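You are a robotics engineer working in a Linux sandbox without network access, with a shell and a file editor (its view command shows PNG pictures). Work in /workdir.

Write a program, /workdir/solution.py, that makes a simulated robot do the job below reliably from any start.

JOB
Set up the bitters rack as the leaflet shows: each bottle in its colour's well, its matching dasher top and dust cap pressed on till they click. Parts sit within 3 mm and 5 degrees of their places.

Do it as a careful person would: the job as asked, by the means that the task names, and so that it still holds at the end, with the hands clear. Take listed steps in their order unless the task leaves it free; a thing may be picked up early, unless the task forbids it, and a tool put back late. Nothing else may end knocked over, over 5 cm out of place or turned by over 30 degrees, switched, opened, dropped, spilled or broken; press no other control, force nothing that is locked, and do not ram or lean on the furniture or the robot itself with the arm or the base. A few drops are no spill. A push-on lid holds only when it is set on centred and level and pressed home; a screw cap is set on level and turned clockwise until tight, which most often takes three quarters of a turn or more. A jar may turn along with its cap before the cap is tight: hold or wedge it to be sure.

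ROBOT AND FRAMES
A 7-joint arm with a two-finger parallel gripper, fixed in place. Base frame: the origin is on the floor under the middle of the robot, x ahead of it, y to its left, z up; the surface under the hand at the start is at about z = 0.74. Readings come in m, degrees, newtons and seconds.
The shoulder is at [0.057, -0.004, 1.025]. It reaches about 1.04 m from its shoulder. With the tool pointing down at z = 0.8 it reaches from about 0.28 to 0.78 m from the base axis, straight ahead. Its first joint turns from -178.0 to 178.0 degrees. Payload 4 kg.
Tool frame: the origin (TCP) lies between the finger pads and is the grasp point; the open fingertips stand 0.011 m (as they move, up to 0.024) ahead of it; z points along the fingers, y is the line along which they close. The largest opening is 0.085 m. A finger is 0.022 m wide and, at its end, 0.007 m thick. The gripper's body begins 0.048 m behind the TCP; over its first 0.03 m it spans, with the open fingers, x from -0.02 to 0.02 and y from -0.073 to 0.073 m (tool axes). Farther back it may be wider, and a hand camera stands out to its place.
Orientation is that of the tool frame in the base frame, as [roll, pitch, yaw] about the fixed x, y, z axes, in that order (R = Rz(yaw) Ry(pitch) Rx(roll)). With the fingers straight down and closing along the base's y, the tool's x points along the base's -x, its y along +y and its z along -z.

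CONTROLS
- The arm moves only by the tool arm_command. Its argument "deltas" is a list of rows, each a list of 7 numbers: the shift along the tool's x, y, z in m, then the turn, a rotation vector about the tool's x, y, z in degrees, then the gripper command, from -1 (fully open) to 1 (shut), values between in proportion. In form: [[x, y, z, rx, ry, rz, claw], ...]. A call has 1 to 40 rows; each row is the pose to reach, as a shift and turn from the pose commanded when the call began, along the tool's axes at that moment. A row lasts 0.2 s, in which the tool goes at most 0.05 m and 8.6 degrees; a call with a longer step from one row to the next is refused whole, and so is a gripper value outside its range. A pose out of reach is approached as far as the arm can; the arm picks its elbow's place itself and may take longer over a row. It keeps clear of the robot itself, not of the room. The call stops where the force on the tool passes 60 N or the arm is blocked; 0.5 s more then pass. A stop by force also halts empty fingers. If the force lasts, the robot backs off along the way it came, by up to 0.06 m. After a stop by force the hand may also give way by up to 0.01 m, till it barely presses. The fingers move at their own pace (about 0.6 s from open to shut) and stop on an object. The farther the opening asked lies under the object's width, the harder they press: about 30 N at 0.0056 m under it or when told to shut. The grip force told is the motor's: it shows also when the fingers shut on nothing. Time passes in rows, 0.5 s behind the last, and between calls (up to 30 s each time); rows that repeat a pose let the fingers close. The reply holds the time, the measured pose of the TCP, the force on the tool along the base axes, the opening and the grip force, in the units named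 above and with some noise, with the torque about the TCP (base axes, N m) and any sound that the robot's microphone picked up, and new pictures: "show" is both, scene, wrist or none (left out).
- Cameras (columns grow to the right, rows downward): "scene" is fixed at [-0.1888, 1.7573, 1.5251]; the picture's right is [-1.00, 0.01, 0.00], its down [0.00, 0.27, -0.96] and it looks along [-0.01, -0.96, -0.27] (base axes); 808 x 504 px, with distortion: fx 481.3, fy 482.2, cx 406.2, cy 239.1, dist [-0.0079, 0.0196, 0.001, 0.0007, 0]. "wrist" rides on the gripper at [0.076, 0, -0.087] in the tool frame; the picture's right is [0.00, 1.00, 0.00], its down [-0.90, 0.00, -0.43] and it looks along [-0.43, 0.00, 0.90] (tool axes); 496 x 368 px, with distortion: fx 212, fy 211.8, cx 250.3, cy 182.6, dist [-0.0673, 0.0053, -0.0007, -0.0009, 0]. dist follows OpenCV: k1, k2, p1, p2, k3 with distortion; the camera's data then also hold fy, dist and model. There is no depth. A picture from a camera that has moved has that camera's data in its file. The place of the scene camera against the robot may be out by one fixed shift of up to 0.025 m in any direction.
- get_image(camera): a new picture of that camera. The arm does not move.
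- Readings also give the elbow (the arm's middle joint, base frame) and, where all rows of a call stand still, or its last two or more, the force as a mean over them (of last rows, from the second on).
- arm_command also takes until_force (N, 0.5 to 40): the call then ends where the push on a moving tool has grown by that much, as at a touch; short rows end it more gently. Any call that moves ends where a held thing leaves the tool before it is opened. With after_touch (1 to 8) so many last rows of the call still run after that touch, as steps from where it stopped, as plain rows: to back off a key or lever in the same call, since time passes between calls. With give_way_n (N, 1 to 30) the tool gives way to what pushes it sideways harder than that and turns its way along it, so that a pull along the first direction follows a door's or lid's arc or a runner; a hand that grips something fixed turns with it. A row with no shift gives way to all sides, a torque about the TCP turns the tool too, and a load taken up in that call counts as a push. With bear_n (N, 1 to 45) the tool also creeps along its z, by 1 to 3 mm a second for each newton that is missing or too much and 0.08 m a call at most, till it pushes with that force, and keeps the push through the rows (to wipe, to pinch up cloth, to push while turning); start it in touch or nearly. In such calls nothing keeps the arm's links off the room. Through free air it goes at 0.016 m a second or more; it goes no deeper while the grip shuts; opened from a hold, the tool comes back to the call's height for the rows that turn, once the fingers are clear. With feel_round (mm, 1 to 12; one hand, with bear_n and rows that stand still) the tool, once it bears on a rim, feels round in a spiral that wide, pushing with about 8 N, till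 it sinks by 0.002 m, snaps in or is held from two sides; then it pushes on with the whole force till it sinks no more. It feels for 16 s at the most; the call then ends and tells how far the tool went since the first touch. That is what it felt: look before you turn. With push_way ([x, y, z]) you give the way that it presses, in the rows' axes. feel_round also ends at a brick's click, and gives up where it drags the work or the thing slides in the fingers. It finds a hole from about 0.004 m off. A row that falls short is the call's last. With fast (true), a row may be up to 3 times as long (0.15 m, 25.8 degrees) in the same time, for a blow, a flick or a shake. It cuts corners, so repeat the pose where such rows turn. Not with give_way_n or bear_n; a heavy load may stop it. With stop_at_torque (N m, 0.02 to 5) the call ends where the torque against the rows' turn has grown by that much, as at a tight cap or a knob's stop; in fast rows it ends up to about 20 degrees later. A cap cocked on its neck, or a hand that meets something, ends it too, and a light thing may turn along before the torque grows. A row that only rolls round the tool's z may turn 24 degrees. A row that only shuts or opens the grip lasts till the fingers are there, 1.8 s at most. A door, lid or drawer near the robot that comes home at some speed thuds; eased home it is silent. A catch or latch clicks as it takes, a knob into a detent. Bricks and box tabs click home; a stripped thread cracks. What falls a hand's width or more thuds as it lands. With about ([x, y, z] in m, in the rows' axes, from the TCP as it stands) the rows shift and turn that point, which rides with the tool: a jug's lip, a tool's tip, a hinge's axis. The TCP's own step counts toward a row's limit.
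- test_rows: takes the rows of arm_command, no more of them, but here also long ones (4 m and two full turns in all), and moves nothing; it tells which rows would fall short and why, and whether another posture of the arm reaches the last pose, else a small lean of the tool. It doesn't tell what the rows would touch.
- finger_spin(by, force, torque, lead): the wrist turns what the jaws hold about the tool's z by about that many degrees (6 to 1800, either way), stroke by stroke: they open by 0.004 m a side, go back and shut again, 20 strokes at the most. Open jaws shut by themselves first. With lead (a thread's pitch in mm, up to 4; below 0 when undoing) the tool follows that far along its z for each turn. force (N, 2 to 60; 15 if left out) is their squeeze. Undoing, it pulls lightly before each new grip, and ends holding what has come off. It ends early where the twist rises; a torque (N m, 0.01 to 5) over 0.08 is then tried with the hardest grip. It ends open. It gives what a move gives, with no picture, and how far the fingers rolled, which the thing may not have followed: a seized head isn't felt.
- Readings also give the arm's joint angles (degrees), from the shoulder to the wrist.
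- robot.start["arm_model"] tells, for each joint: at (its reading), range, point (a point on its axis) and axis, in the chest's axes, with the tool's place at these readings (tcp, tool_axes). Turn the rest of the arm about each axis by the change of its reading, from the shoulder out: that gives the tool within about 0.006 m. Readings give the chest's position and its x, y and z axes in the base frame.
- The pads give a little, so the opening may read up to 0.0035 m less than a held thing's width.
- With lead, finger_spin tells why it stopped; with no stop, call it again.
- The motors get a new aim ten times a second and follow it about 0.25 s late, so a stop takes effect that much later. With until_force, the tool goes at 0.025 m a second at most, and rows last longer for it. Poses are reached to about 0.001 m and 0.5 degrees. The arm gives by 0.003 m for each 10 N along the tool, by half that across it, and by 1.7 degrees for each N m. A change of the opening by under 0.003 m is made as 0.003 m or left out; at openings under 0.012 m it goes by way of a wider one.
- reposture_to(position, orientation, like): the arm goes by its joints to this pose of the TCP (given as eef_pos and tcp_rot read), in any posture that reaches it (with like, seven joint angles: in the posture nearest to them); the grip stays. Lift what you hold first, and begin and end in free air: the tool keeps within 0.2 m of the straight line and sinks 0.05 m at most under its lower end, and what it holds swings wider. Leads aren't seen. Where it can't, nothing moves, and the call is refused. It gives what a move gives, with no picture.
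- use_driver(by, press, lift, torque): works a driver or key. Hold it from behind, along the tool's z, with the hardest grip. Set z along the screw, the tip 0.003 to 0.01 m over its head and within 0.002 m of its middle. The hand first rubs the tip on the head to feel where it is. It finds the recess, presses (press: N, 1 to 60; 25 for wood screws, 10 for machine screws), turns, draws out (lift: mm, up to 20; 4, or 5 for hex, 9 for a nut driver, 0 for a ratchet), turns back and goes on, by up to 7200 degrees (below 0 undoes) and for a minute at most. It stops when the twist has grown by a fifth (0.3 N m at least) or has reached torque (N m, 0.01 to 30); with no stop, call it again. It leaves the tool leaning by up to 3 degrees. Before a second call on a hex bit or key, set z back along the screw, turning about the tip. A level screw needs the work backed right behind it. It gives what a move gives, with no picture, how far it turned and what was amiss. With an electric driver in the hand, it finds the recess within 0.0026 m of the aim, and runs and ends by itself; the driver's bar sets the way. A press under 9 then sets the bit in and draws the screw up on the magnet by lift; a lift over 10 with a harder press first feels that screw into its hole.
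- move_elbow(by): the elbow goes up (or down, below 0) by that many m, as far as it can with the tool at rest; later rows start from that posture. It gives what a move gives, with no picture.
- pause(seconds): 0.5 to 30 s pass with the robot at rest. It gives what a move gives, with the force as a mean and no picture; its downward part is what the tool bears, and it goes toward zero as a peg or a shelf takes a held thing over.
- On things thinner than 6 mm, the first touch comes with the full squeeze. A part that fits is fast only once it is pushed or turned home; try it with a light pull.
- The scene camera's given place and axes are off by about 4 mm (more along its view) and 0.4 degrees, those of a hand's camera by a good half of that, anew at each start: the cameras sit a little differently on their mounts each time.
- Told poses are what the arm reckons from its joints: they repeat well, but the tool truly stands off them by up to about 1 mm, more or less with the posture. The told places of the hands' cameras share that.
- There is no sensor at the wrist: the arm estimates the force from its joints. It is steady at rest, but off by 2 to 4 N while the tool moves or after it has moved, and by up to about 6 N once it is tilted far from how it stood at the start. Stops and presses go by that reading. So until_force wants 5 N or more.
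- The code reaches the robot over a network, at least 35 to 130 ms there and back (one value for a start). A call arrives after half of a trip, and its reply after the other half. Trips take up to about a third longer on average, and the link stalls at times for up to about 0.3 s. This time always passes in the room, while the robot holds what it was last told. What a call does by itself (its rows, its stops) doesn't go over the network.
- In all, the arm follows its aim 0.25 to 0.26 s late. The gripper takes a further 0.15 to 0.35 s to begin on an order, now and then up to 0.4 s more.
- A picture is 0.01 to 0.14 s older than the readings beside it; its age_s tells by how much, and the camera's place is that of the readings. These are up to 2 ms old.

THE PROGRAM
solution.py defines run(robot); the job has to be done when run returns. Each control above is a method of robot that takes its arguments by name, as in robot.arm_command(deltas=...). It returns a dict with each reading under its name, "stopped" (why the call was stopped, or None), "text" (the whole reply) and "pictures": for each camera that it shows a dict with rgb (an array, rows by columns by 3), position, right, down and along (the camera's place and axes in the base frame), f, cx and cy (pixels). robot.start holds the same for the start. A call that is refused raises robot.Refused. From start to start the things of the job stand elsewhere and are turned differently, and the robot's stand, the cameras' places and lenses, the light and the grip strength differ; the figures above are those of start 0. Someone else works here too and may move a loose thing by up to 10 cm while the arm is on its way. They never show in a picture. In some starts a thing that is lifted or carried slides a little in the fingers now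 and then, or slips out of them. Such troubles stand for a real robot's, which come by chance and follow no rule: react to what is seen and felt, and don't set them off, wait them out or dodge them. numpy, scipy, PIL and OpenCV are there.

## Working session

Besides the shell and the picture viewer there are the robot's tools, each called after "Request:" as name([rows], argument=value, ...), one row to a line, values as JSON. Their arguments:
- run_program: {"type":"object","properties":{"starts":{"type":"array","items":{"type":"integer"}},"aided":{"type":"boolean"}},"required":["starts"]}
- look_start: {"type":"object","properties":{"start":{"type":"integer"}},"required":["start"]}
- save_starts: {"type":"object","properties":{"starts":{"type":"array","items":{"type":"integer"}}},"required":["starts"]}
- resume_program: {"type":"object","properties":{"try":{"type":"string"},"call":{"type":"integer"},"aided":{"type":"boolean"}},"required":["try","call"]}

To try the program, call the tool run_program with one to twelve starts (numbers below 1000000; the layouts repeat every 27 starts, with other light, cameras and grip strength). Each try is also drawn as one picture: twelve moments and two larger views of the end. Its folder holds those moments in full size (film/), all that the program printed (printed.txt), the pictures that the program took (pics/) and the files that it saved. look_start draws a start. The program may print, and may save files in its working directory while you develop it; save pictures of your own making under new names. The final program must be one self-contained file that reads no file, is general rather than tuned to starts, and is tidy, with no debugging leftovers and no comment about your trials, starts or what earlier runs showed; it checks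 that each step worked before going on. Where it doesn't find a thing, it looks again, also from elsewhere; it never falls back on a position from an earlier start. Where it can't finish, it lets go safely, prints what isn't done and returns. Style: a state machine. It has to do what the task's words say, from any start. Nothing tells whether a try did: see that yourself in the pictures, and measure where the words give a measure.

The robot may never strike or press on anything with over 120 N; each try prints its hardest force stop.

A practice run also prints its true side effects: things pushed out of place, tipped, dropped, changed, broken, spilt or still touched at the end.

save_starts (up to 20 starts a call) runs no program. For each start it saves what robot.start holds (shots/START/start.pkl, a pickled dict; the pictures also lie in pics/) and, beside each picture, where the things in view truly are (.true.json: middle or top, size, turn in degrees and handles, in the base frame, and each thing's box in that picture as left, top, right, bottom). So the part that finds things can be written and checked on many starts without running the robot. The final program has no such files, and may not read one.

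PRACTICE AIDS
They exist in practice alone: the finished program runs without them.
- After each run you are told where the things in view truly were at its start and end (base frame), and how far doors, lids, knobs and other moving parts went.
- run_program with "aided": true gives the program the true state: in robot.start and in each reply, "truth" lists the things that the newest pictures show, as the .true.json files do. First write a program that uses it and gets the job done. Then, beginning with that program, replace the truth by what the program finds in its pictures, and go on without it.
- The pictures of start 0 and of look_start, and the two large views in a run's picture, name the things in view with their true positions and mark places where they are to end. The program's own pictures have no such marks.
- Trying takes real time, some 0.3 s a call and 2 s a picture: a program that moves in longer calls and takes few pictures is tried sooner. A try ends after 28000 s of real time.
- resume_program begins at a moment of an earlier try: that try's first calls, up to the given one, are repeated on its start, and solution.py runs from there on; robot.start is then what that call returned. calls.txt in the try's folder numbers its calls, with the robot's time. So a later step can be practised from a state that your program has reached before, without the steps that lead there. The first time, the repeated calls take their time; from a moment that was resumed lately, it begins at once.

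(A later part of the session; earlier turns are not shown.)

View /workdir/tmp/m.png

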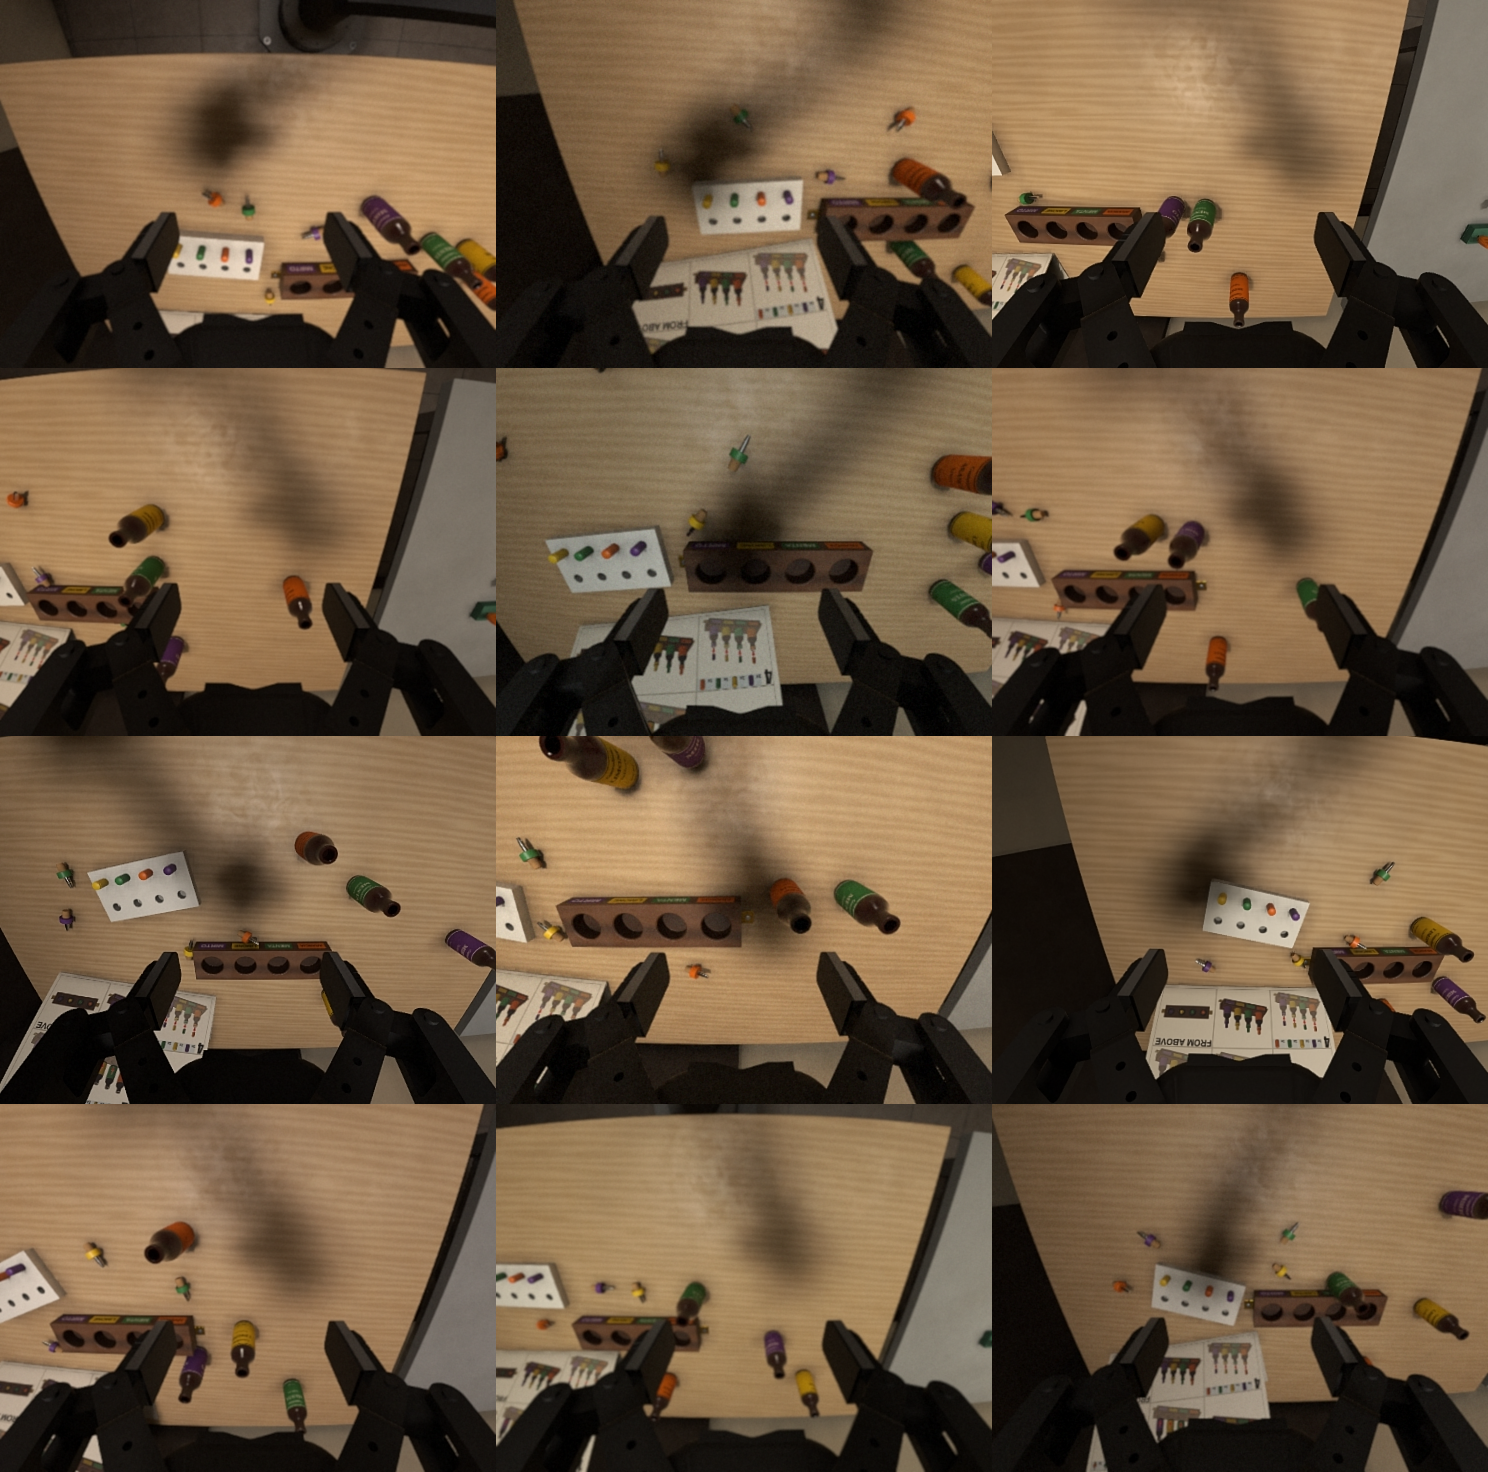

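```bash
cd /workdir; cat > explib.py <<'E'
import numpy as np, cv2, pickle
from scipy.spatial.transform import Rotation as Rot
def rpy(a): return Rot.from_euler('xyz',a,degrees=True).as_matrix()
def Rz(a): return Rot.from_euler('z',a,degrees=True).as_matrix()
def Ry(a): return Rot.from_euler('y',a,degrees=True).as_matrix()
def Rx(a): return Rot.from_euler('x',a,degrees=True).as_matrix()
DOWN=np.diag([-1.,1,-1])
class Arm:
    def __init__(s,robot):
        s.r=robot; s.claw=-1; s.take(robot.start); s.n=0
    def take(s,o):
        s.o=o; s.p=np.array(o['eef_pos'],float); s.R=rpy(o['tcp_rot'])
        return o
    def rows(s,p,R,v=0.045,w=8,claw=None):
        d=s.R.T@(np.array(p)-s.p); rv=Rot.from_matrix(s.R.T@R).as_rotvec(degrees=True)
        n=int(max(1,np.ceil(np.linalg.norm(d)/v),np.ceil(np.linalg.norm(rv)/w)))
        if claw is not None: s.claw=claw
        return [[*map(float,d*k/n),*map(float,rv*k/n),s.claw] for k in range(1,n+1)]
    def go(s,p,R=None,v=0.045,w=8,claw=None,hold=1,**k):
        if R is None: R=s.R
        while True:
            rows=s.rows(p,R,v,w,claw)
            if len(rows)+hold<=40: break
            s.take(s.r.arm_command(deltas=rows[:30]))
        o=s.take(s.r.arm_command(deltas=rows+[rows[-1]]*hold,**k))
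        print('go',np.round(p,4),'->',o['eef_pos'],o['tcp_rot'],'F',o['wrist_force'],'w',o['width'],o['finger_force'],o['stopped'],o['joint angles'],'t',o['time_s'])
        return o
    def grip(s,width,n=4):
        s.claw=float(np.clip(1-2*width/0.085,-1,1))
        o=s.take(s.r.arm_command(deltas=[[0,0,0,0,0,0,s.claw]]*n))
        print('grip',width,o['width'],o['finger_force'],o['wrist_force'],'t',o['time_s'])
        return o
    def snap(s,name,cam='wrist'):
        o=s.r.get_image(camera=cam)
        pickle.dump(dict(o=o,p=s.p,R=s.R),open(f'{name}.pkl','wb'))
        return o
    def look(s,target,dist,R,name):
        cam=np.array([0.076,0,-0.087]); al=np.array([-0.43,0,0.9028])
        p=np.array(target)-R@(cam+al*dist)
        s.go(p,R); return s.snap(name)
E
cat > e1.py <<'E'
def run(robot):
    a=Arm(robot)
    print([k for k in dir(robot) if not k.startswith('_')])
    # leaflet
    for i,(t,d,R) in enumerate([([0.85,-0.24,0.87],0.30,Rz(9)@Ry(-35)@DOWN),([0.85,-0.24,0.87],0.22,Rz(9)@Ry(-35)@DOWN),([0.86,-0.34,0.92],0.2,Rz(9)@Ry(-30)@DOWN),([0.84,-0.14,0.92],0.2,Rz(9)@Ry(-30)@DOWN)]):
        o=a.look(t,d,R,f'l{i}')
    print(o['text']); print(o.keys())
    a.go([0.55,-0.1,1.0],DOWN)
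    a.look([0.63,-0.05,0.78],0.22,DOWN,'rack')
    a.look([0.624,-0.333,0.77],0.17,DOWN,'block')
    a.go([0.45,-0.1,0.9],DOWN)
    a.look([0.45,-0.101,0.753],0.145,Rz(-29)@DOWN,'top')
    a.go([0.43,-0.4,0.9],DOWN)
    a.look([0.429,-0.475,0.753],0.145,Rz(-74)@DOWN,'top2')
    a.go([0.45,-0.1,1.0],DOWN)
    a.go([0.42,0.2,1.0],DOWN)
    a.look([0.467,0.222,0.82],0.22,Ry(-30)@DOWN,'bottle')
E
cat explib.py e1.py > solution.py
```

```text
(no output)
```

Request:
run_program(starts=[4], aided=true)

```text
start 4: the program ran to its end; ended at 30 s after 23 calls; force stops 0; side effects: none; picture: runs/004_start4/film.png
truly, at the start (base frame, m): bitters bottle middle [0.467, 0.222, 0.804], turned 17.0 degrees; bitters bottle middle [0.694, 0.305, 0.804], turned -77.0 degrees; bitters bottle middle [0.555, 0.289, 0.804], turned 60.0 degrees; bitters bottle middle [0.629, 0.392, 0.804], turned 93.0 degrees; dasher top middle [0.429, -0.475, 0.755], turned -74.0 degrees; dust cap middle [0.592, -0.312, 0.777], turned -85.0 degrees; dasher top middle [0.45, -0.101, 0.753], turned -29.0 degrees; dust cap middle [0.596, -0.36, 0.777], turned -85.0 degrees; dasher top middle [0.554, -0.174, 0.753], turned 143.0 degrees; dust cap middle [0.601, -0.407, 0.777], turned -85.0 degrees; dasher top middle [0.324, -0.269, 0.753], turned -53.0 degrees; dust cap middle [0.588, -0.264, 0.777], turned -85.0 degrees; drying block middle [0.624, -0.333, 0.756], turned -85.0 degrees; leaflet middle [0.855, -0.24, 0.873], turned -81.0 degrees
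truly, at the end (base frame, m): bitters bottle middle [0.467, 0.222, 0.804], turned 17.0 degrees; bitters bottle middle [0.694, 0.305, 0.804], turned -77.0 degrees; bitters bottle middle [0.555, 0.289, 0.804], turned 60.0 degrees; bitters bottle middle [0.629, 0.392, 0.804], turned 93.0 degrees; dasher top middle [0.45, -0.101, 0.753], turned -29.0 degrees; dasher top middle [0.554, -0.174, 0.753], turned 143.0 degrees; dust cap middle [0.588, -0.264, 0.777], turned -85.0 degrees
['Refused', 'start']
go [ 0.703  -0.2633  0.9902] -> [0.7033, -0.2635, 0.9903] [179.9, 34.9, -171.0] F [0.3, -0.6, 0.1] w 0.0853 0.0 None [-17.1, 39.4, 27.9, 73.9, -53.2, 54.5, -109.0] t 2.0
go [ 0.7717 -0.2524  0.9508] -> [0.772, -0.2518, 0.95] [179.9, 35.0, -171.0] F [0.4, -1.4, -1.1] w 0.0853 0.1 None [-15.3, 48.8, 27.3, 63.1, -54.3, 53.3, -114.8] t 3.4
go [ 0.8052 -0.3487  0.996 ] -> [0.8034, -0.3484, 0.9965] [-179.5, 30.4, -171.0] F [-0.6, -0.6, -0.9] w 0.0853 0.1 None [-31.2, 69.7, 45.8, 2.3, -64.6, 85.2, -140.6] t 6.0
go [ 0.7852 -0.1487  0.996 ] -> [0.786, -0.1495, 0.9968] [179.8, 29.7, -171.1] F [0.8, -0.1, 0.2] w 0.0853 0.1 None [4.5, 50.3, 52.9, 58.7, -61.4, 67.2, -126.9] t 8.3
taken
dict_keys(['stopped', 'text', 'taken', 'truth', 'pictures'])
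go [ 0.55 -0.1   1.  ] -> [0.5497, -0.1002, 1.001] [179.8, 0.1, -180.0] F [-1.4, -0.9, 0.5] w 0.0853 0.0 None [23.6, 38.9, 65.9, 79.5, -35.4, 83.7, -139.0] t 10.3
go [ 0.6114 -0.05    0.8916] -> [0.6112, -0.0509, 0.8907] [179.8, 0.0, -180.0] F [-1.0, -0.9, -0.1] w 0.0853 0.0 None [24.2, 51.4, 60.4, 78.1, -44.7, 75.7, -142.7] t 11.9
go [ 0.6269 -0.333   0.8365] -> [0.6271, -0.333, 0.838] [-179.6, -0.1, -179.9] F [-0.2, -0.6, 0.3] w 0.0853 0.0 None [-12.2, 65.0, 54.4, 51.1, -47.8, 81.4, -127.9] t 14.3
go [ 0.45 -0.1   0.9 ] -> [0.4499, -0.0994, 0.9006] [-179.9, 0.1, -179.9] F [-1.0, -0.9, -1.3] w 0.0853 0.1 None [30.6, 36.2, 68.6, 109.2, -38.5, 62.0, -125.9] t 16.7
go [ 0.4619 -0.1076  0.7969] -> [0.4621, -0.1078, 0.7971] [180.0, -0.2, 151.0] F [-0.5, 0.7, 0.0] w 0.0853 0.0 None [24.5, 50.5, 63.4, 112.5, -56.5, 55.9, -141.3] t 18.2
go [ 0.43 -0.4   0.9 ] -> [0.4294, -0.4004, 0.8995] [179.8, 0.0, 179.9] F [0.0, -0.7, -0.7] w 0.0853 0.0 None [-18.0, 48.9, 58.2, 79.3, -41.7, 74.7, -101.9] t 20.6
go [ 0.4328 -0.4881  0.7969] -> [0.433, -0.488, 0.7968] [179.9, -0.1, 105.9] F [-0.6, 0.1, -0.2] w 0.0853 0.1 None [-26.7, 67.7, 65.1, 67.4, -59.3, 77.8, -168.4] t 23.4
go [ 0.45 -0.1   1.  ] -> [0.4489, -0.0986, 0.9984] [-179.7, 0.2, 179.9] F [-1.4, -1.0, -0.5] w 0.0853 0.1 None [36.6, 28.4, 75.8, 99.4, -28.4, 74.8, -134.8] t 26.2
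go [0.42 0.2  1.  ] -> [0.4187, 0.1999, 1.0008] [180.0, -0.3, -179.8] F [0.4, 0.3, 0.0] w 0.0853 0.1 None [80.8, 39.2, 89.2, 97.0, -39.4, 84.3, -166.7] t 28.7
go [0.3951 0.222  0.9074] -> [0.3948, 0.2218, 0.9071] [-179.9, 30.1, 180.0] F [-0.1, -0.7, -0.2] w 0.0853 0.0 None [109.7, 51.4, 99.2, 132.2, -68.8, 43.1, -152.5] t 30.4
```

```bash
cd /workdir; ls -R runs/004_start4 | head -80; cat runs/004_start4/calls.txt | head -30
```

```text
runs/004_start4:
block.pkl
bottle.pkl
calls.txt
film
film.png
l0.pkl
l1.pkl
l2.pkl
l3.pkl
pics
printed.txt
rack.pkl
solution.py
top.pkl
top2.pkl

runs/004_start4/film:
00_0s.png
01_6s.png
02_6s.png
03_12s.png
04_12s.png
05_18s.png
06_18s.png
07_23s.png
08_23s.png
09_29s.png
10_29s.png
11_30s.png

runs/004_start4/pics:
000_scene.json
000_scene.png
000_wrist.json
000_wrist.png
002_wrist.json
002_wrist.png
004_wrist.json
004_wrist.png
007_wrist.json
007_wrist.png
009_wrist.json
009_wrist.png
013_wrist.json
013_wrist.png
015_wrist.json
015_wrist.png
019_wrist.json
019_wrist.png
023_wrist.json
023_wrist.png
028_wrist.json
028_wrist.png
1 2.0 s arm_command
2 2.1 s get_image
3 3.4 s arm_command
4 3.6 s get_image
5 6.0 s arm_command
6 6.0 s get_image
7 8.3 s arm_command
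8 8.3 s get_image
9 10.3 s arm_command
10 11.9 s arm_command
11 11.9 s get_image
12 14.3 s arm_command
13 14.3 s get_image
14 16.7 s arm_command
15 18.2 s arm_command
16 18.3 s get_image
17 20.6 s arm_command
18 23.4 s arm_command
19 23.4 s get_image
20 26.2 s arm_command
21 28.7 s arm_command
22 30.4 s arm_command
23 30.4 s get_image
```

View /workdir/runs/004_start4/film.png

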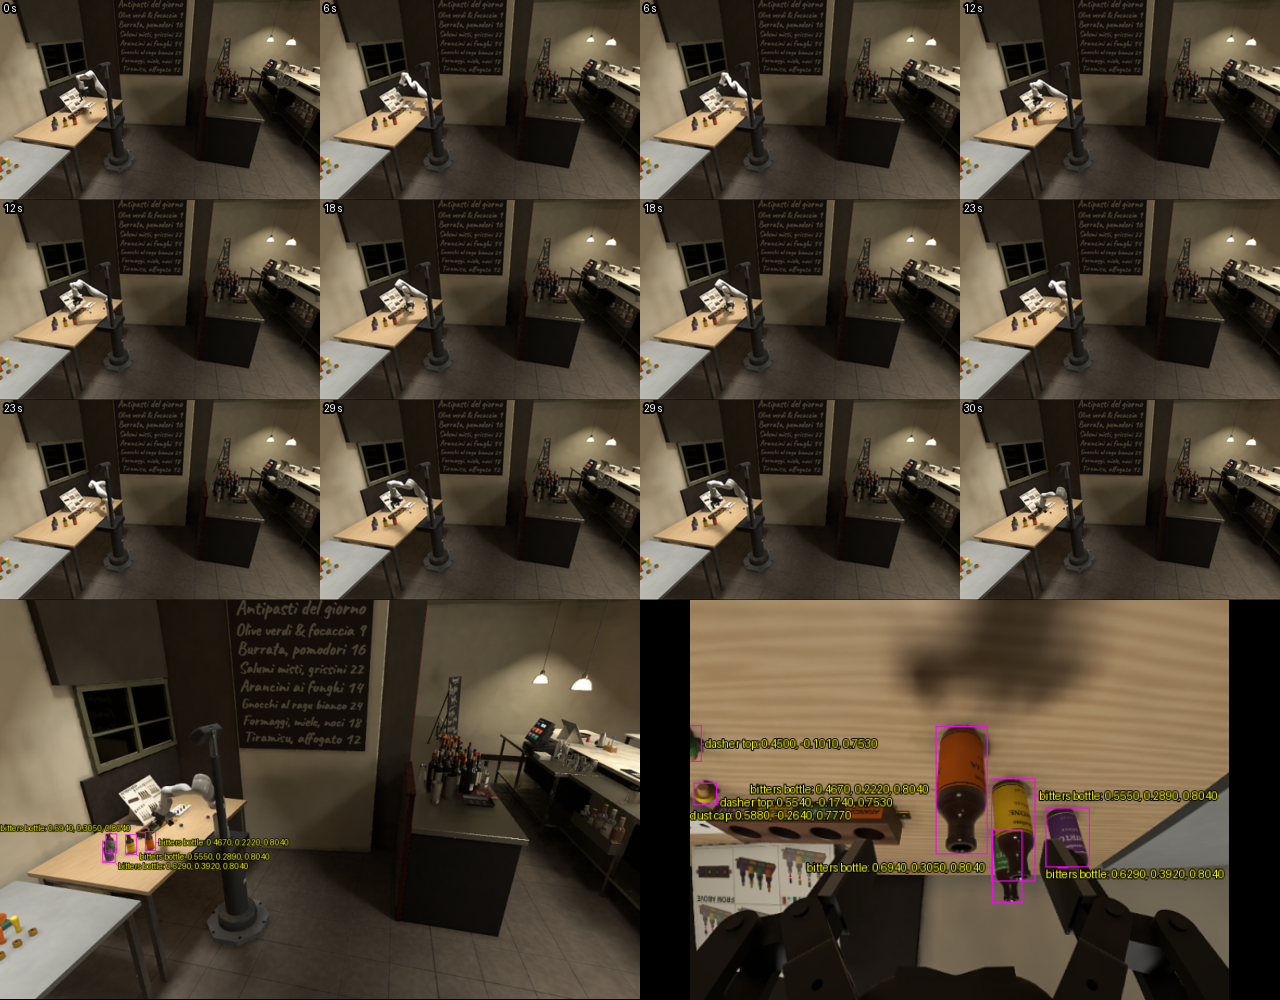

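```bash
cd /workdir; cat > show.py <<'E'
import sys,cv2,numpy as np
# show.py out scale cols files...
out,sc,cols=sys.argv[1],float(sys.argv[2]),int(sys.argv[3])
ims=[]
for f in sys.argv[4:]:
    i=cv2.imread(f)
    if 'wrist' in f: i=i[::-1,::-1]
    ims.append(cv2.resize(i,None,fx=sc,fy=sc,interpolation=cv2.INTER_CUBIC))
while len(ims)%cols: ims.append(ims[0]*0)
cv2.imwrite(out,np.vstack([np.hstack(ims[i:i+cols]) for i in range(0,len(ims),cols)]))
E
P=runs/004_start4/pics; python3 show.py tmp/a.png 2 2 $P/002_wrist.png $P/004_wrist.png $P/007_wrist.png $P/009_wrist.png;  python3 show.py tmp/b.png 2 2 $P/013_wrist.png $P/015_wrist.png $P/019_wrist.png $P/023_wrist.png
```

```text
(no output)
```

View /workdir/tmp/a.png

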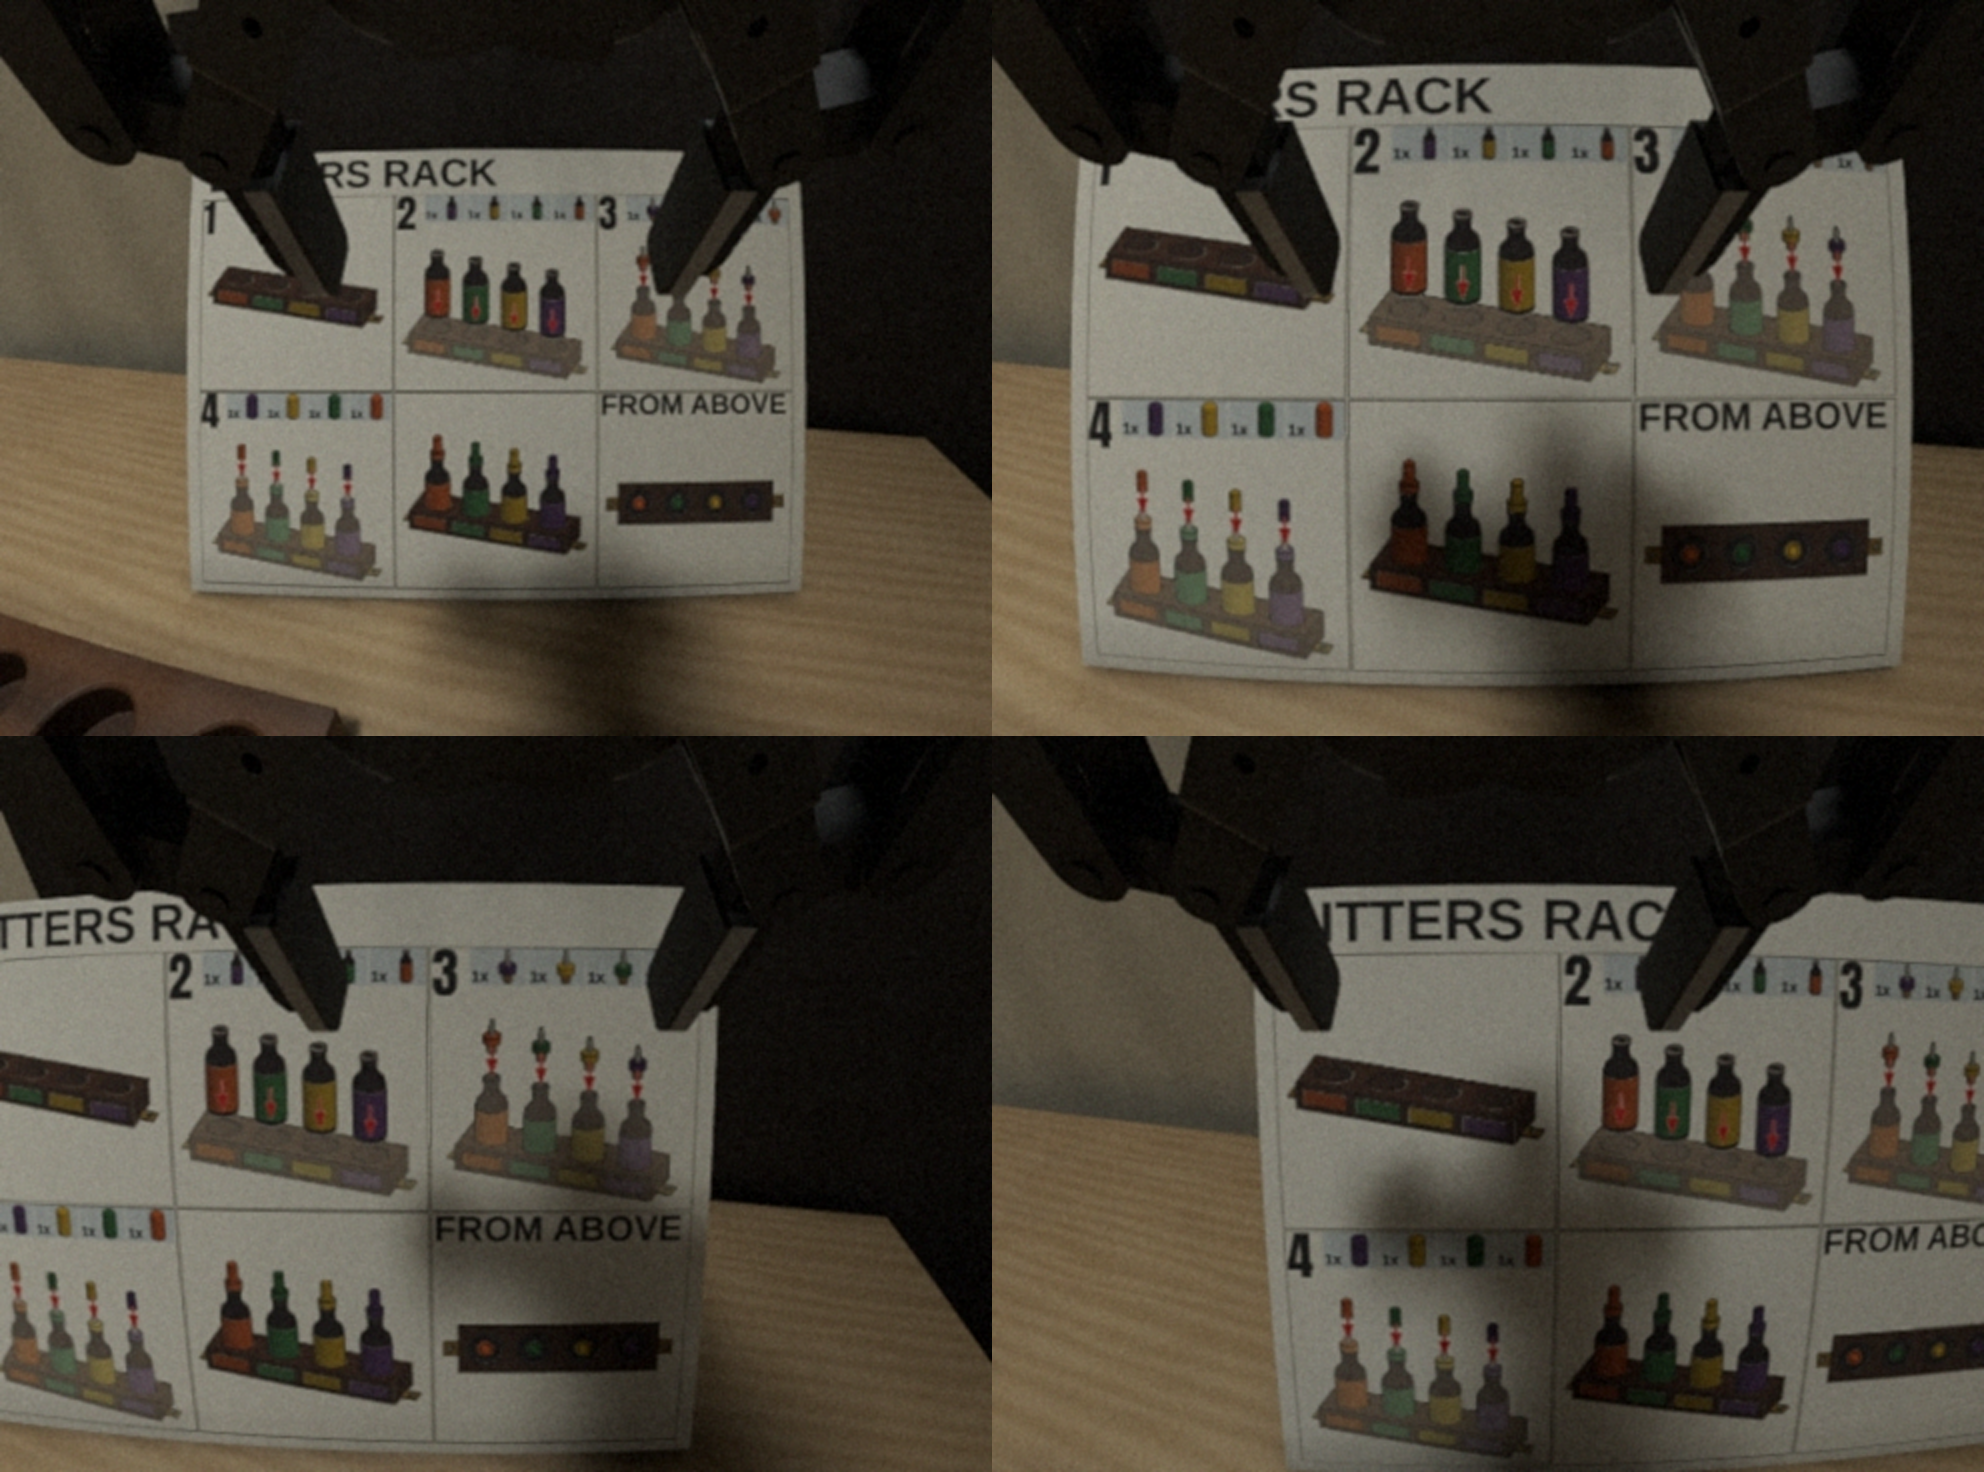

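View /workdir/tmp/b.png

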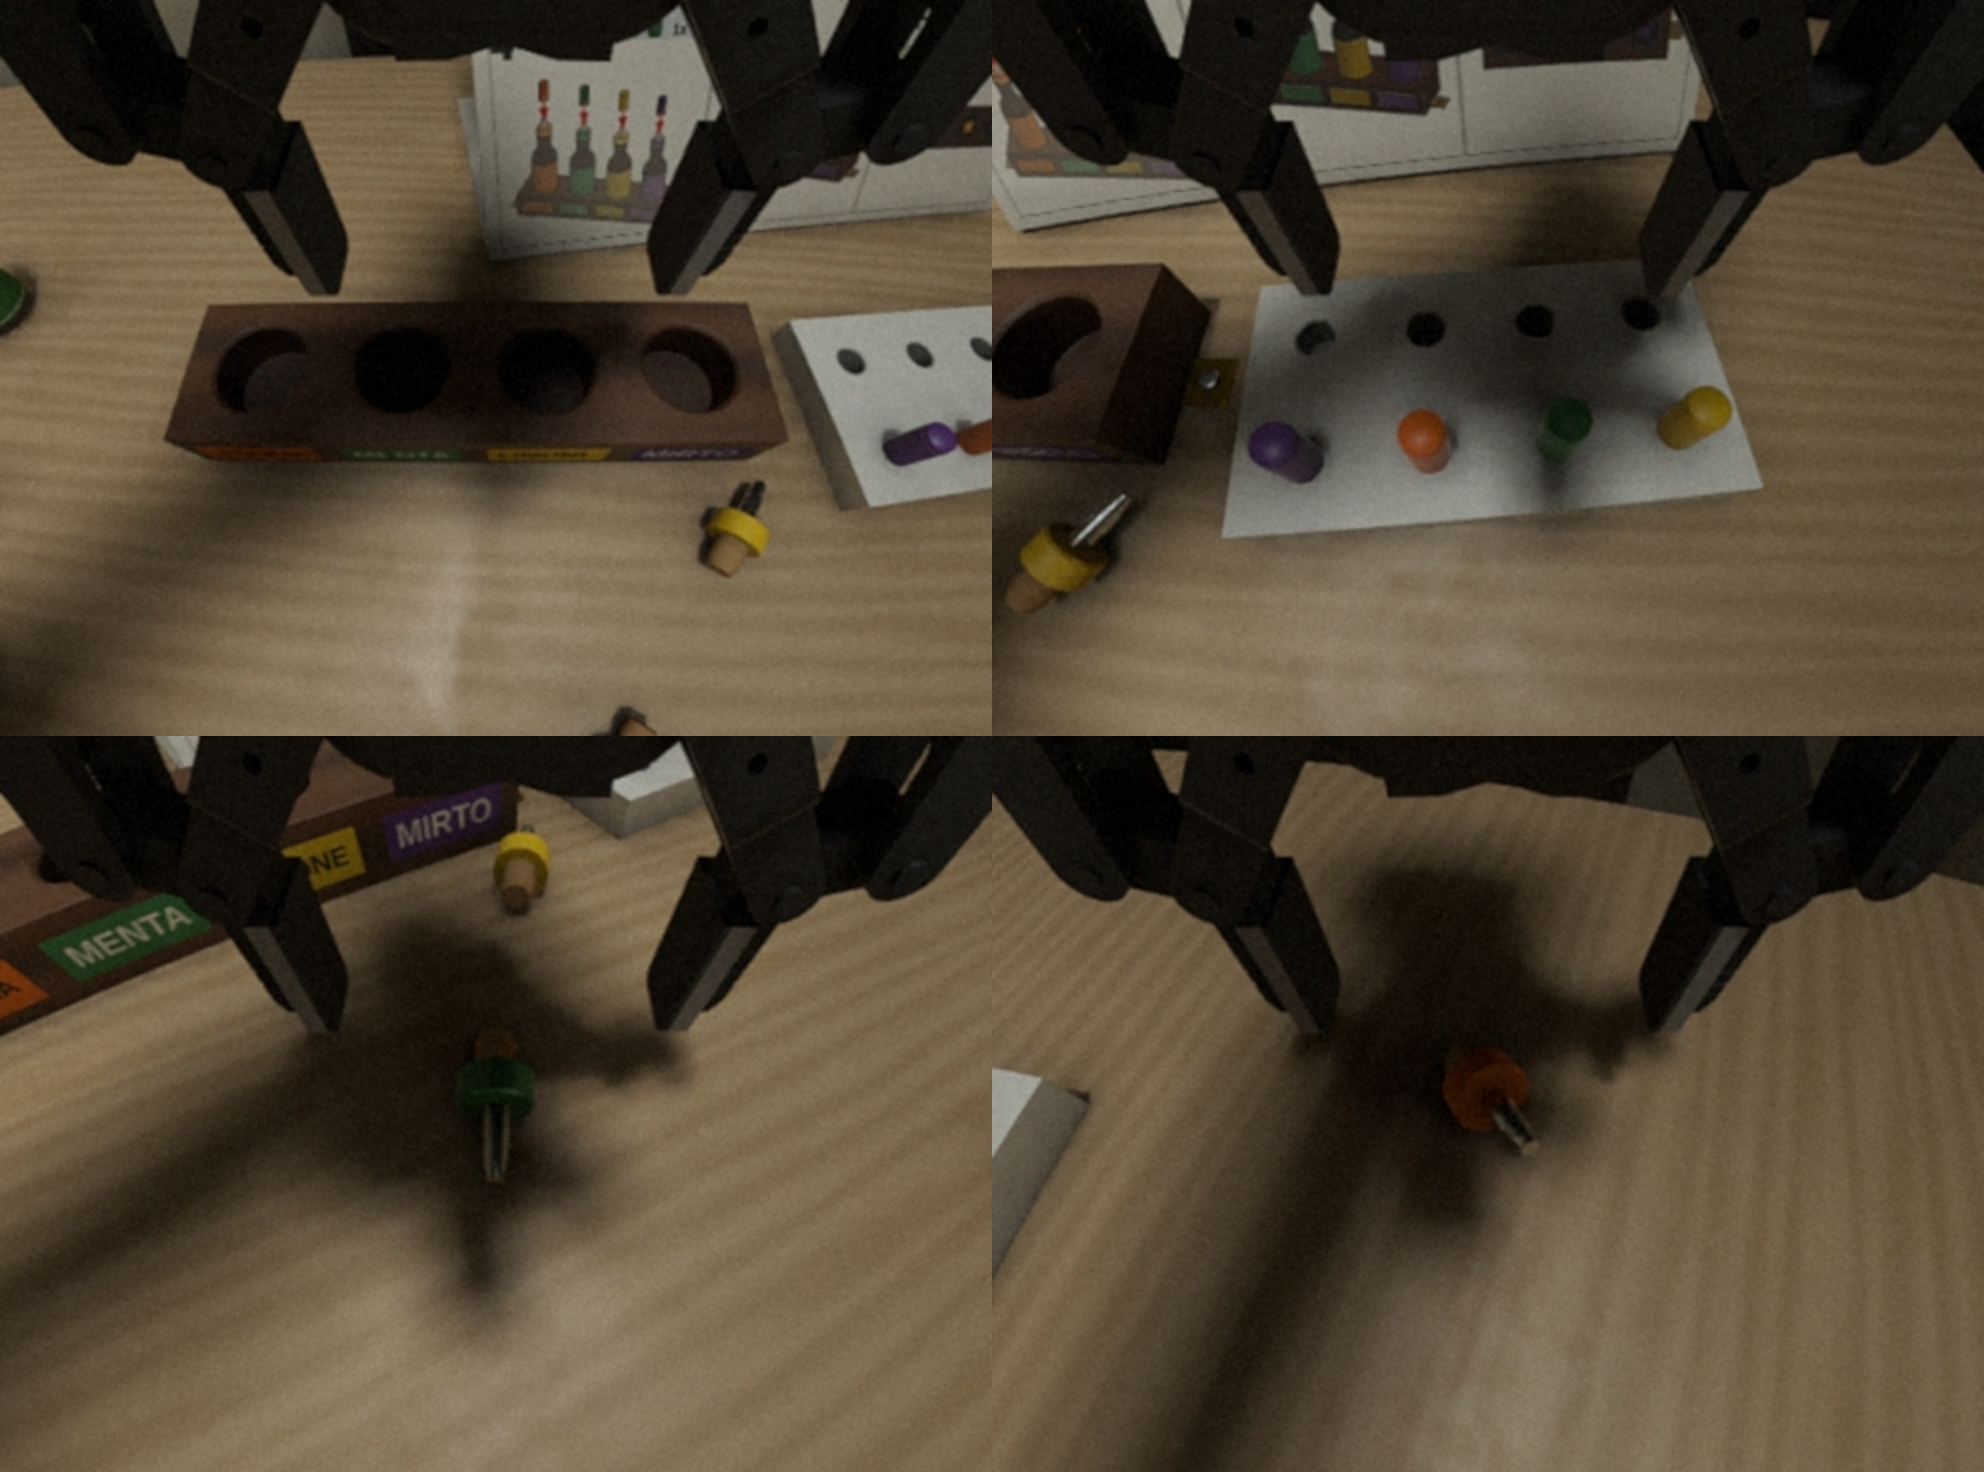

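```bash
cd /workdir; python3 -c "
import pickle,numpy as np
from explib import *
for s in range(0,40,3):
    d=pickle.load(open(f'shots/{s}/start.pkl','rb'));w=d['pictures']['wrist']
    R=rpy(d['tcp_rot']);p=np.array(d['eef_pos'])
    print(s,np.round(R.T@(w['position']-p),4),np.round(R.T@w['along'],4),np.round(R.T@w['right'],4),w['f'],w['fy'],w['cx'],w['cy'],w['dist'],w['age_s'])
d=pickle.load(open('runs/004_start4/top.pkl','rb'))
print({k:v for k,v in d['o'].items() if k!='pictures'})
print({k:v for k,v in d['o']['pictures']['wrist'].items() if k!='rgb'})
"; python3 -c "import torch" ; python3 -c "import numba"; pip list 2>/dev/null | head -40; which gcc g++
```

```text
0 [ 0.0755  0.0006 -0.0863] [-4.311e-01  7.000e-04  9.023e-01] [ 8.e-04  1.e+00 -4.e-04] 212.0 211.8 250.3 182.6 [-0.0673  0.0053 -0.0007 -0.0009  0.    ] 0.05
3 [ 0.0757 -0.0005 -0.0866] [-0.43   -0.0021  0.9028] [-1.0e-04  1.0e+00  2.3e-03] 212.0 211.8 250.3 182.6 [-0.0673  0.0053 -0.0007 -0.0009  0.    ] 0.031
6 [ 0.0757  0.0005 -0.0864] [-4.306e-01 -6.000e-04  9.026e-01] [-1.2e-03  1.0e+00  2.0e-04] 212.0 211.8 250.3 182.6 [-0.0673  0.0053 -0.0007 -0.0009  0.    ] 0.018
9 [ 0.0752 -0.0001 -0.0869] [-4.289e-01  4.000e-04  9.033e-01] [-0.0017  1.     -0.0013] 212.0 211.8 250.3 182.6 [-0.0673  0.0053 -0.0007 -0.0009  0.    ] 0.03
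12 [ 0.0754  0.0007 -0.0868] [-0.43   -0.0015  0.9028] [-9.0e-04  1.0e+00  1.3e-03] 212.0 211.8 250.3 182.6 [-0.0673  0.0053 -0.0007 -0.0009  0.    ] 0.043
15 [ 0.0754 -0.0004 -0.0867] [-4.295e-01  1.000e-04  9.031e-01] [-1.e-04  1.e+00 -2.e-04] 212.0 211.8 250.3 182.6 [-0.0673  0.0053 -0.0007 -0.0009  0.    ] 0.104
18 [ 0.0762  0.0003 -0.0866] [-4.303e-01 -2.000e-04  9.027e-01] [-0.e+00  1.e+00  2.e-04] 212.0 211.8 250.3 182.6 [-0.0673  0.0053 -0.0007 -0.0009  0.    ] 0.049
21 [ 0.0764  0.0002 -0.0869] [-4.306e-01  5.000e-04  9.026e-01] [-1.e-04  1.e+00 -7.e-04] 212.0 211.8 250.3 182.6 [-0.0673  0.0053 -0.0007 -0.0009  0.    ] 0.024
24 [ 0.0757 -0.0006 -0.0865] [-4.309e-01 -4.000e-04  9.025e-01] [-1.8e-03  1.0e+00 -4.0e-04] 212.0 211.8 250.3 182.6 [-0.0673  0.0053 -0.0007 -0.0009  0.    ] 0.048
27 [ 0.0761 -0.0002 -0.0869] [-4.301e-01 -5.000e-04  9.028e-01] [-2.e-04  1.e+00  4.e-04] 212.0 211.8 250.3 182.6 [-0.0673  0.0053 -0.0007 -0.0009  0.    ] 0.085
30 [ 0.0759 -0.0003 -0.0867] [-4.311e-01 -1.000e-04  9.023e-01] [-5.e-04  1.e+00 -1.e-04] 212.0 211.8 250.3 182.6 [-0.0673  0.0053 -0.0007 -0.0009  0.    ] 0.017
33 [ 0.0757 -0.0003 -0.0867] [-4.300e-01  2.000e-04  9.029e-01] [2.4e-03 1.0e+00 9.0e-04] 212.0 211.8 250.3 182.6 [-0.0673  0.0053 -0.0007 -0.0009  0.    ] 0.095
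36 [ 0.0751 -0.     -0.0865] [-0.4309  0.0011  0.9024] [ 2.0e-04  1.0e+00 -1.1e-03] 212.0 211.8 250.3 182.6 [-0.0673  0.0053 -0.0007 -0.0009  0.    ] 0.022
39 [ 0.0759  0.0007 -0.0863] [-4.308e-01 -2.000e-04  9.025e-01] [8.e-04 1.e+00 5.e-04] 212.0 211.8 250.3 182.6 [-0.0673  0.0053 -0.0007 -0.0009  0.    ] 0.046
{'stopped': None, 'text': 'taken', 'taken': '', 'truth': [{'name': 'bitters bottle', 'centre': [0.467, 0.222, 0.804], 'size': [0.047, 0.047, 0.128], 'yaw': 17.0, 'tilt': 0, 'foot_top_z': [0.74, 0.868]}, {'name': 'bitters bottle', 'centre': [0.694, 0.305, 0.804], 'size': [0.047, 0.047, 0.128], 'yaw': -77.0, 'tilt': 0, 'foot_top_z': [0.74, 0.868]}, {'name': 'bitters bottle', 'centre': [0.555, 0.289, 0.804], 'size': [0.047, 0.047, 0.128], 'yaw': 60.0, 'tilt': 0, 'foot_top_z': [0.74, 0.868]}, {'name': 'bitters bottle', 'centre': [0.629, 0.392, 0.804], 'size': [0.047, 0.047, 0.128], 'yaw': 93.0, 'tilt': 0, 'foot_top_z': [0.74, 0.868]}, {'name': 'dasher top', 'centre': [0.45, -0.101, 0.753], 'size': [0.026, 0.026, 0.052], 'yaw': -29.0, 'tilt': 90, 'foot_top_z': [0.74, 0.766]}, {'name': 'dasher top', 'centre': [0.554, -0.174, 0.753], 'size': [0.026, 0.026, 0.052], 'yaw': 143.0, 'tilt': 90, 'foot_top_z': [0.74, 0.766]}, {'name': 'drying block', 'centre': [0.624, -0.333, 0.756], 'size': [0.2, 0.11, 0.032], 'yaw': -85.0, 'tilt': 0, 'foot_top_z': [0.74, 0.772]}, {'name': 'leaflet', 'centre': [0.855, -0.24, 0.873], 'size': [0.42, 0.193, 0.265], 'yaw': -81.0, 'tilt': 0, 'foot_top_z': [0.74, 1.005]}]}
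{'position': array([ 0.3971, -0.0711,  0.884 ]), 'right': array([ 4.86e-01,  8.74e-01, -5.00e-04]), 'down': array([ 0.7912, -0.4397,  0.425 ]), 'along': array([ 0.3712, -0.207 , -0.9051]), 'f': 212.0, 'cx': 250.3, 'cy': 182.6, 'fy': 211.8, 'dist': array([-0.0673,  0.0053, -0.0007, -0.0009,  0.    ]), 'model': 'radial', 'age_s': 0.031}Traceback (most recent call last):
  File "<string>", line 1, in <module>
    import torch
ModuleNotFoundError: No module named 'torch'
Traceback (most recent call last):
  File "<string>", line 1, in <module>
    import numba
ModuleNotFoundError: No module named 'numba'
which: no gcc in (/usr/local/sbin:/usr/local/bin:/usr/sbin:/usr/bin:/sbin:/bin)
which: no g++ in (/usr/local/sbin:/usr/local/bin:/usr/sbin:/usr/bin:/sbin:/bin)
```

```bash
cd /workdir; cat > geo.py <<'E'
import numpy as np, cv2, pickle
from scipy.spatial.transform import Rotation as Rot
def rpy(a): return Rot.from_euler('xyz',a,degrees=True).as_matrix()
def Rz(a): return Rot.from_euler('z',a,degrees=True).as_matrix()
def Ry(a): return Rot.from_euler('y',a,degrees=True).as_matrix()
def Rx(a): return Rot.from_euler('x',a,degrees=True).as_matrix()
DOWN=np.diag([-1.,1,-1])
def FWD(yaw=0,lean=0): return Rz(yaw)@Ry(-lean)@np.diag([1.,-1,-1])
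class Cam:
    def __init__(s,pic):
        s.rgb=pic.get('rgb'); s.p=np.array(pic['position'],float)
        M=np.array([pic['right'],pic['down'],pic['along']],float).T
        u,_,vt=np.linalg.svd(M); s.R=u@vt
        s.K=np.array([[pic['f'],0,pic['cx']],[0,pic['fy'],pic['cy']],[0,0,1.]]); s.d=np.array(pic['dist'],float)
    def project(s,P):
        q=(np.asarray(P,float)-s.p)@s.R; x=q[...,0]/q[...,2]; y=q[...,1]/q[...,2]
        k1,k2,p1,p2,k3=s.d; r2=x*x+y*y; f=1+r2*(k1+r2*(k2+r2*k3))
        return np.stack([s.K[0,0]*(x*f+2*p1*x*y+p2*(r2+2*x*x))+s.K[0,2],s.K[1,1]*(y*f+p1*(r2+2*y*y)+2*p2*x*y)+s.K[1,2]],-1)
    def norm(s,uv):
        uv=np.asarray(uv,float)
        n=cv2.undistortPointsIter(uv.reshape(-1,1,2),s.K,s.d,None,None,(3,30,1e-9)).reshape(uv.shape)
        return n
    def rays(s,uv):
        n=s.norm(uv)
        d=np.concatenate([n,np.ones(n.shape[:-1]+(1,))],-1)@s.R.T
        return d/np.linalg.norm(d,axis=-1,keepdims=True)
    def onz(s,uv,z):
        d=s.rays(uv); return s.p+d*((z-s.p[2])/d[...,2:3])
    def ortho(s,z,x0,x1,y0,y1,res=0.001):
        X,Y=np.meshgrid(np.arange(x1,x0,-res),np.arange(y1,y0,-res),indexing='ij')
        uv=s.project(np.stack([X,Y,X*0+z],-1)).astype(np.float32)
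        return cv2.remap(s.rgb,uv[...,0],uv[...,1],cv2.INTER_CUBIC)
class Kin:
    def __init__(s,start):
        m=start['arm_model']; C=np.array(start['chest axes']).T; c=np.array(start['chest position'])
        s.at=np.array(m['at']); s.lim=np.array(m['range']); s.pt=np.array(m['point'])@C.T+c; s.ax=np.array(m['axis'])@C.T
        s.ax/=np.linalg.norm(s.ax,axis=1,keepdims=True)
        s.tcp=C@np.array(m['tcp'])+c; s.R0=C@np.array(m['tool_axes']).T
    def fk(s,q):
        q=np.atleast_2d(q); n=len(q); R=np.tile(np.eye(3),(n,1,1)); t=np.zeros((n,3)); P=[];A=[]
        for j in range(7):
            P.append(R@s.pt[j]+t); A.append(R@s.ax[j])
            Rj=Rot.from_rotvec(np.radians(q[:,j]-s.at[j])[:,None]*s.ax[j]).as_matrix()
            t=t+np.einsum('nij,nj->ni',R,s.pt[j]-Rj@s.pt[j]); R=R@Rj
        return R@s.tcp+t,R@s.R0,np.stack(P,1),np.stack(A,1)
    def ik(s,p,R,q0,it=60,margin=3):
        q=np.array(np.atleast_2d(q0),float)
        for _ in range(it):
            pp,RR,P,A=s.fk(q)
            e=np.concatenate([p-pp,0.3*Rot.from_matrix(R@RR.transpose(0,2,1)).as_rotvec()],1)
            J=np.concatenate([np.cross(A,pp[:,None]-P),0.3*A],2).transpose(0,2,1)
            dq=(J.transpose(0,2,1)@np.linalg.solve(J@J.transpose(0,2,1)+2e-4*np.eye(6),e[...,None]))[...,0]
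            dq*=np.minimum(1,0.4/(np.abs(dq).max(1,keepdims=True)+1e-9))
            q=np.clip(q+np.degrees(dq),s.lim[:,0]+margin,s.lim[:,1]-margin)
        return q,np.linalg.norm(e,axis=1)
E
python3 -c "
from geo import *
d=pickle.load(open('shots/7/start.pkl','rb')); k=Kin(d)
print(k.fk([[-27.9, 35.0, -52.5, 80.0, 27.7, 78.3, 154.9]])[:2])
print(k.fk([[109.7, 51.4, 99.2, 132.2, -68.8, 43.1, -152.5]])[0])
np.set_printoptions(precision=3,suppress=True)
print(k.fk([[0,0,0,0,0,0,0]]))
for p,R in [([.65,0,.885],FWD(0,90)),([.72,-0.1,.885],FWD(0,90)),([.6,-0.1,.885],FWD(0,90)),([.65,0,.885],FWD(0,0)),([.65,0,.885],FWD(0,45)),([.86,0.39,.86],FWD(25,45))]:
    q,e=k.ik(np.array(p),R,[[0,30,0,90,0,30,0],[0,30,0,120,0,-60,0]]); print(p,q.round(0),e)
for f in ['l0','l1','l2','rack','block','top','top2','bottle']:
    o=pickle.load(open(f'runs/004_start4/{f}.pkl','rb')); w=o['o']['pictures']['wrist']
    print(np.round(o['R'].T@(w['position']-o['p']),4),np.round(o['R'].T@w['along'],4))
c=Cam(d['pictures']['wrist'])
print(c.onz([[90,190],[220,190]],0.785))
"

```

```text
(array([[0.54348338, 0.01790099, 1.00238144]]), array([[[-9.99998287e-01,  1.79065220e-03,  1.21696085e-03],
        [ 1.79092809e-03,  9.99999046e-01,  2.01215119e-04],
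        [-1.21626926e-03,  2.03284237e-04, -9.99999289e-01]]]))
[[0.39515008 0.22139124 0.90718154]]
(array([[0.06 , 0.001, 2.069]]), array([[[-1., -0., -0.],
        [ 0., -1., -0.],
        [-0., -0.,  1.]]]), array([[[ 0.06 , -0.   ,  0.896],
        [ 0.06 , -0.005,  1.025],
        [ 0.06 , -0.012,  1.235],
        [ 0.06 , -0.005,  1.446],
        [ 0.06 ,  0.001,  1.654],
        [ 0.06 ,  0.001,  1.76 ],
        [ 0.06 ,  0.001,  1.927]]]), array([[[ 0.,  0.,  1.],
        [ 0.,  1.,  0.],
        [ 0., -0., -1.],
        [ 0.,  1., -0.],
        [ 0., -0., -1.],
        [ 0.,  1.,  0.],
        [ 0.,  0., -1.]]]))
[0.65, 0, 0.885] [[   0.   68.    0.  132.    0. -111.   -0.]
 [   0.   68.    0.  132.    0. -111.   -0.]] [0. 0.]
[0.72, -0.1, 0.885] [[-22.  66.  -8. 118.  19. -91.   8.]
 [-12.  66.   5. 118.  14. -95.  -4.]] [0. 0.]
[0.6, -0.1, 0.885] [[ -26.   71.   -3.  137.   28. -114.   15.]
 [ -26.   71.   -2.  137.   27. -114.   14.]] [0.    0.001]
[0.65, 0, 0.885] [[ 0. 46.  0. 68. -0. 67.  0.]
 [ 0. 46.  1. 68. -0. 67.  0.]] [0. 0.]
[0.65, 0, 0.885] [[ -0.  32.  -0. 120.   0. -17.  -0.]
 [ -0.  32.  -0. 120.   0. -17.  -0.]] [0. 0.]
[0.86, 0.39, 0.86] [[ 25.  65.  -2.  48.   7.  22.  -6.]
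 [ 31.  65.  14.  48. -23.  23.  12.]] [0. 0.]
[ 0.076 -0.    -0.086] [-0.43  -0.002  0.903]
[ 0.075 -0.    -0.086] [-0.428 -0.002  0.904]
[ 0.075 -0.    -0.086] [-0.429 -0.001  0.903]
[ 0.075  0.    -0.087] [-0.429 -0.001  0.903]
[ 0.075 -0.    -0.087] [-0.428  0.     0.904]
[ 0.075  0.001 -0.087] [-0.428 -0.001  0.904]
[ 0.075  0.001 -0.086] [-0.429 -0.001  0.903]
[ 0.075 -0.001 -0.086] [-0.43  -0.002  0.903]
[[ 0.627 -0.251  0.785]
 [ 0.626 -0.031  0.785]]
```

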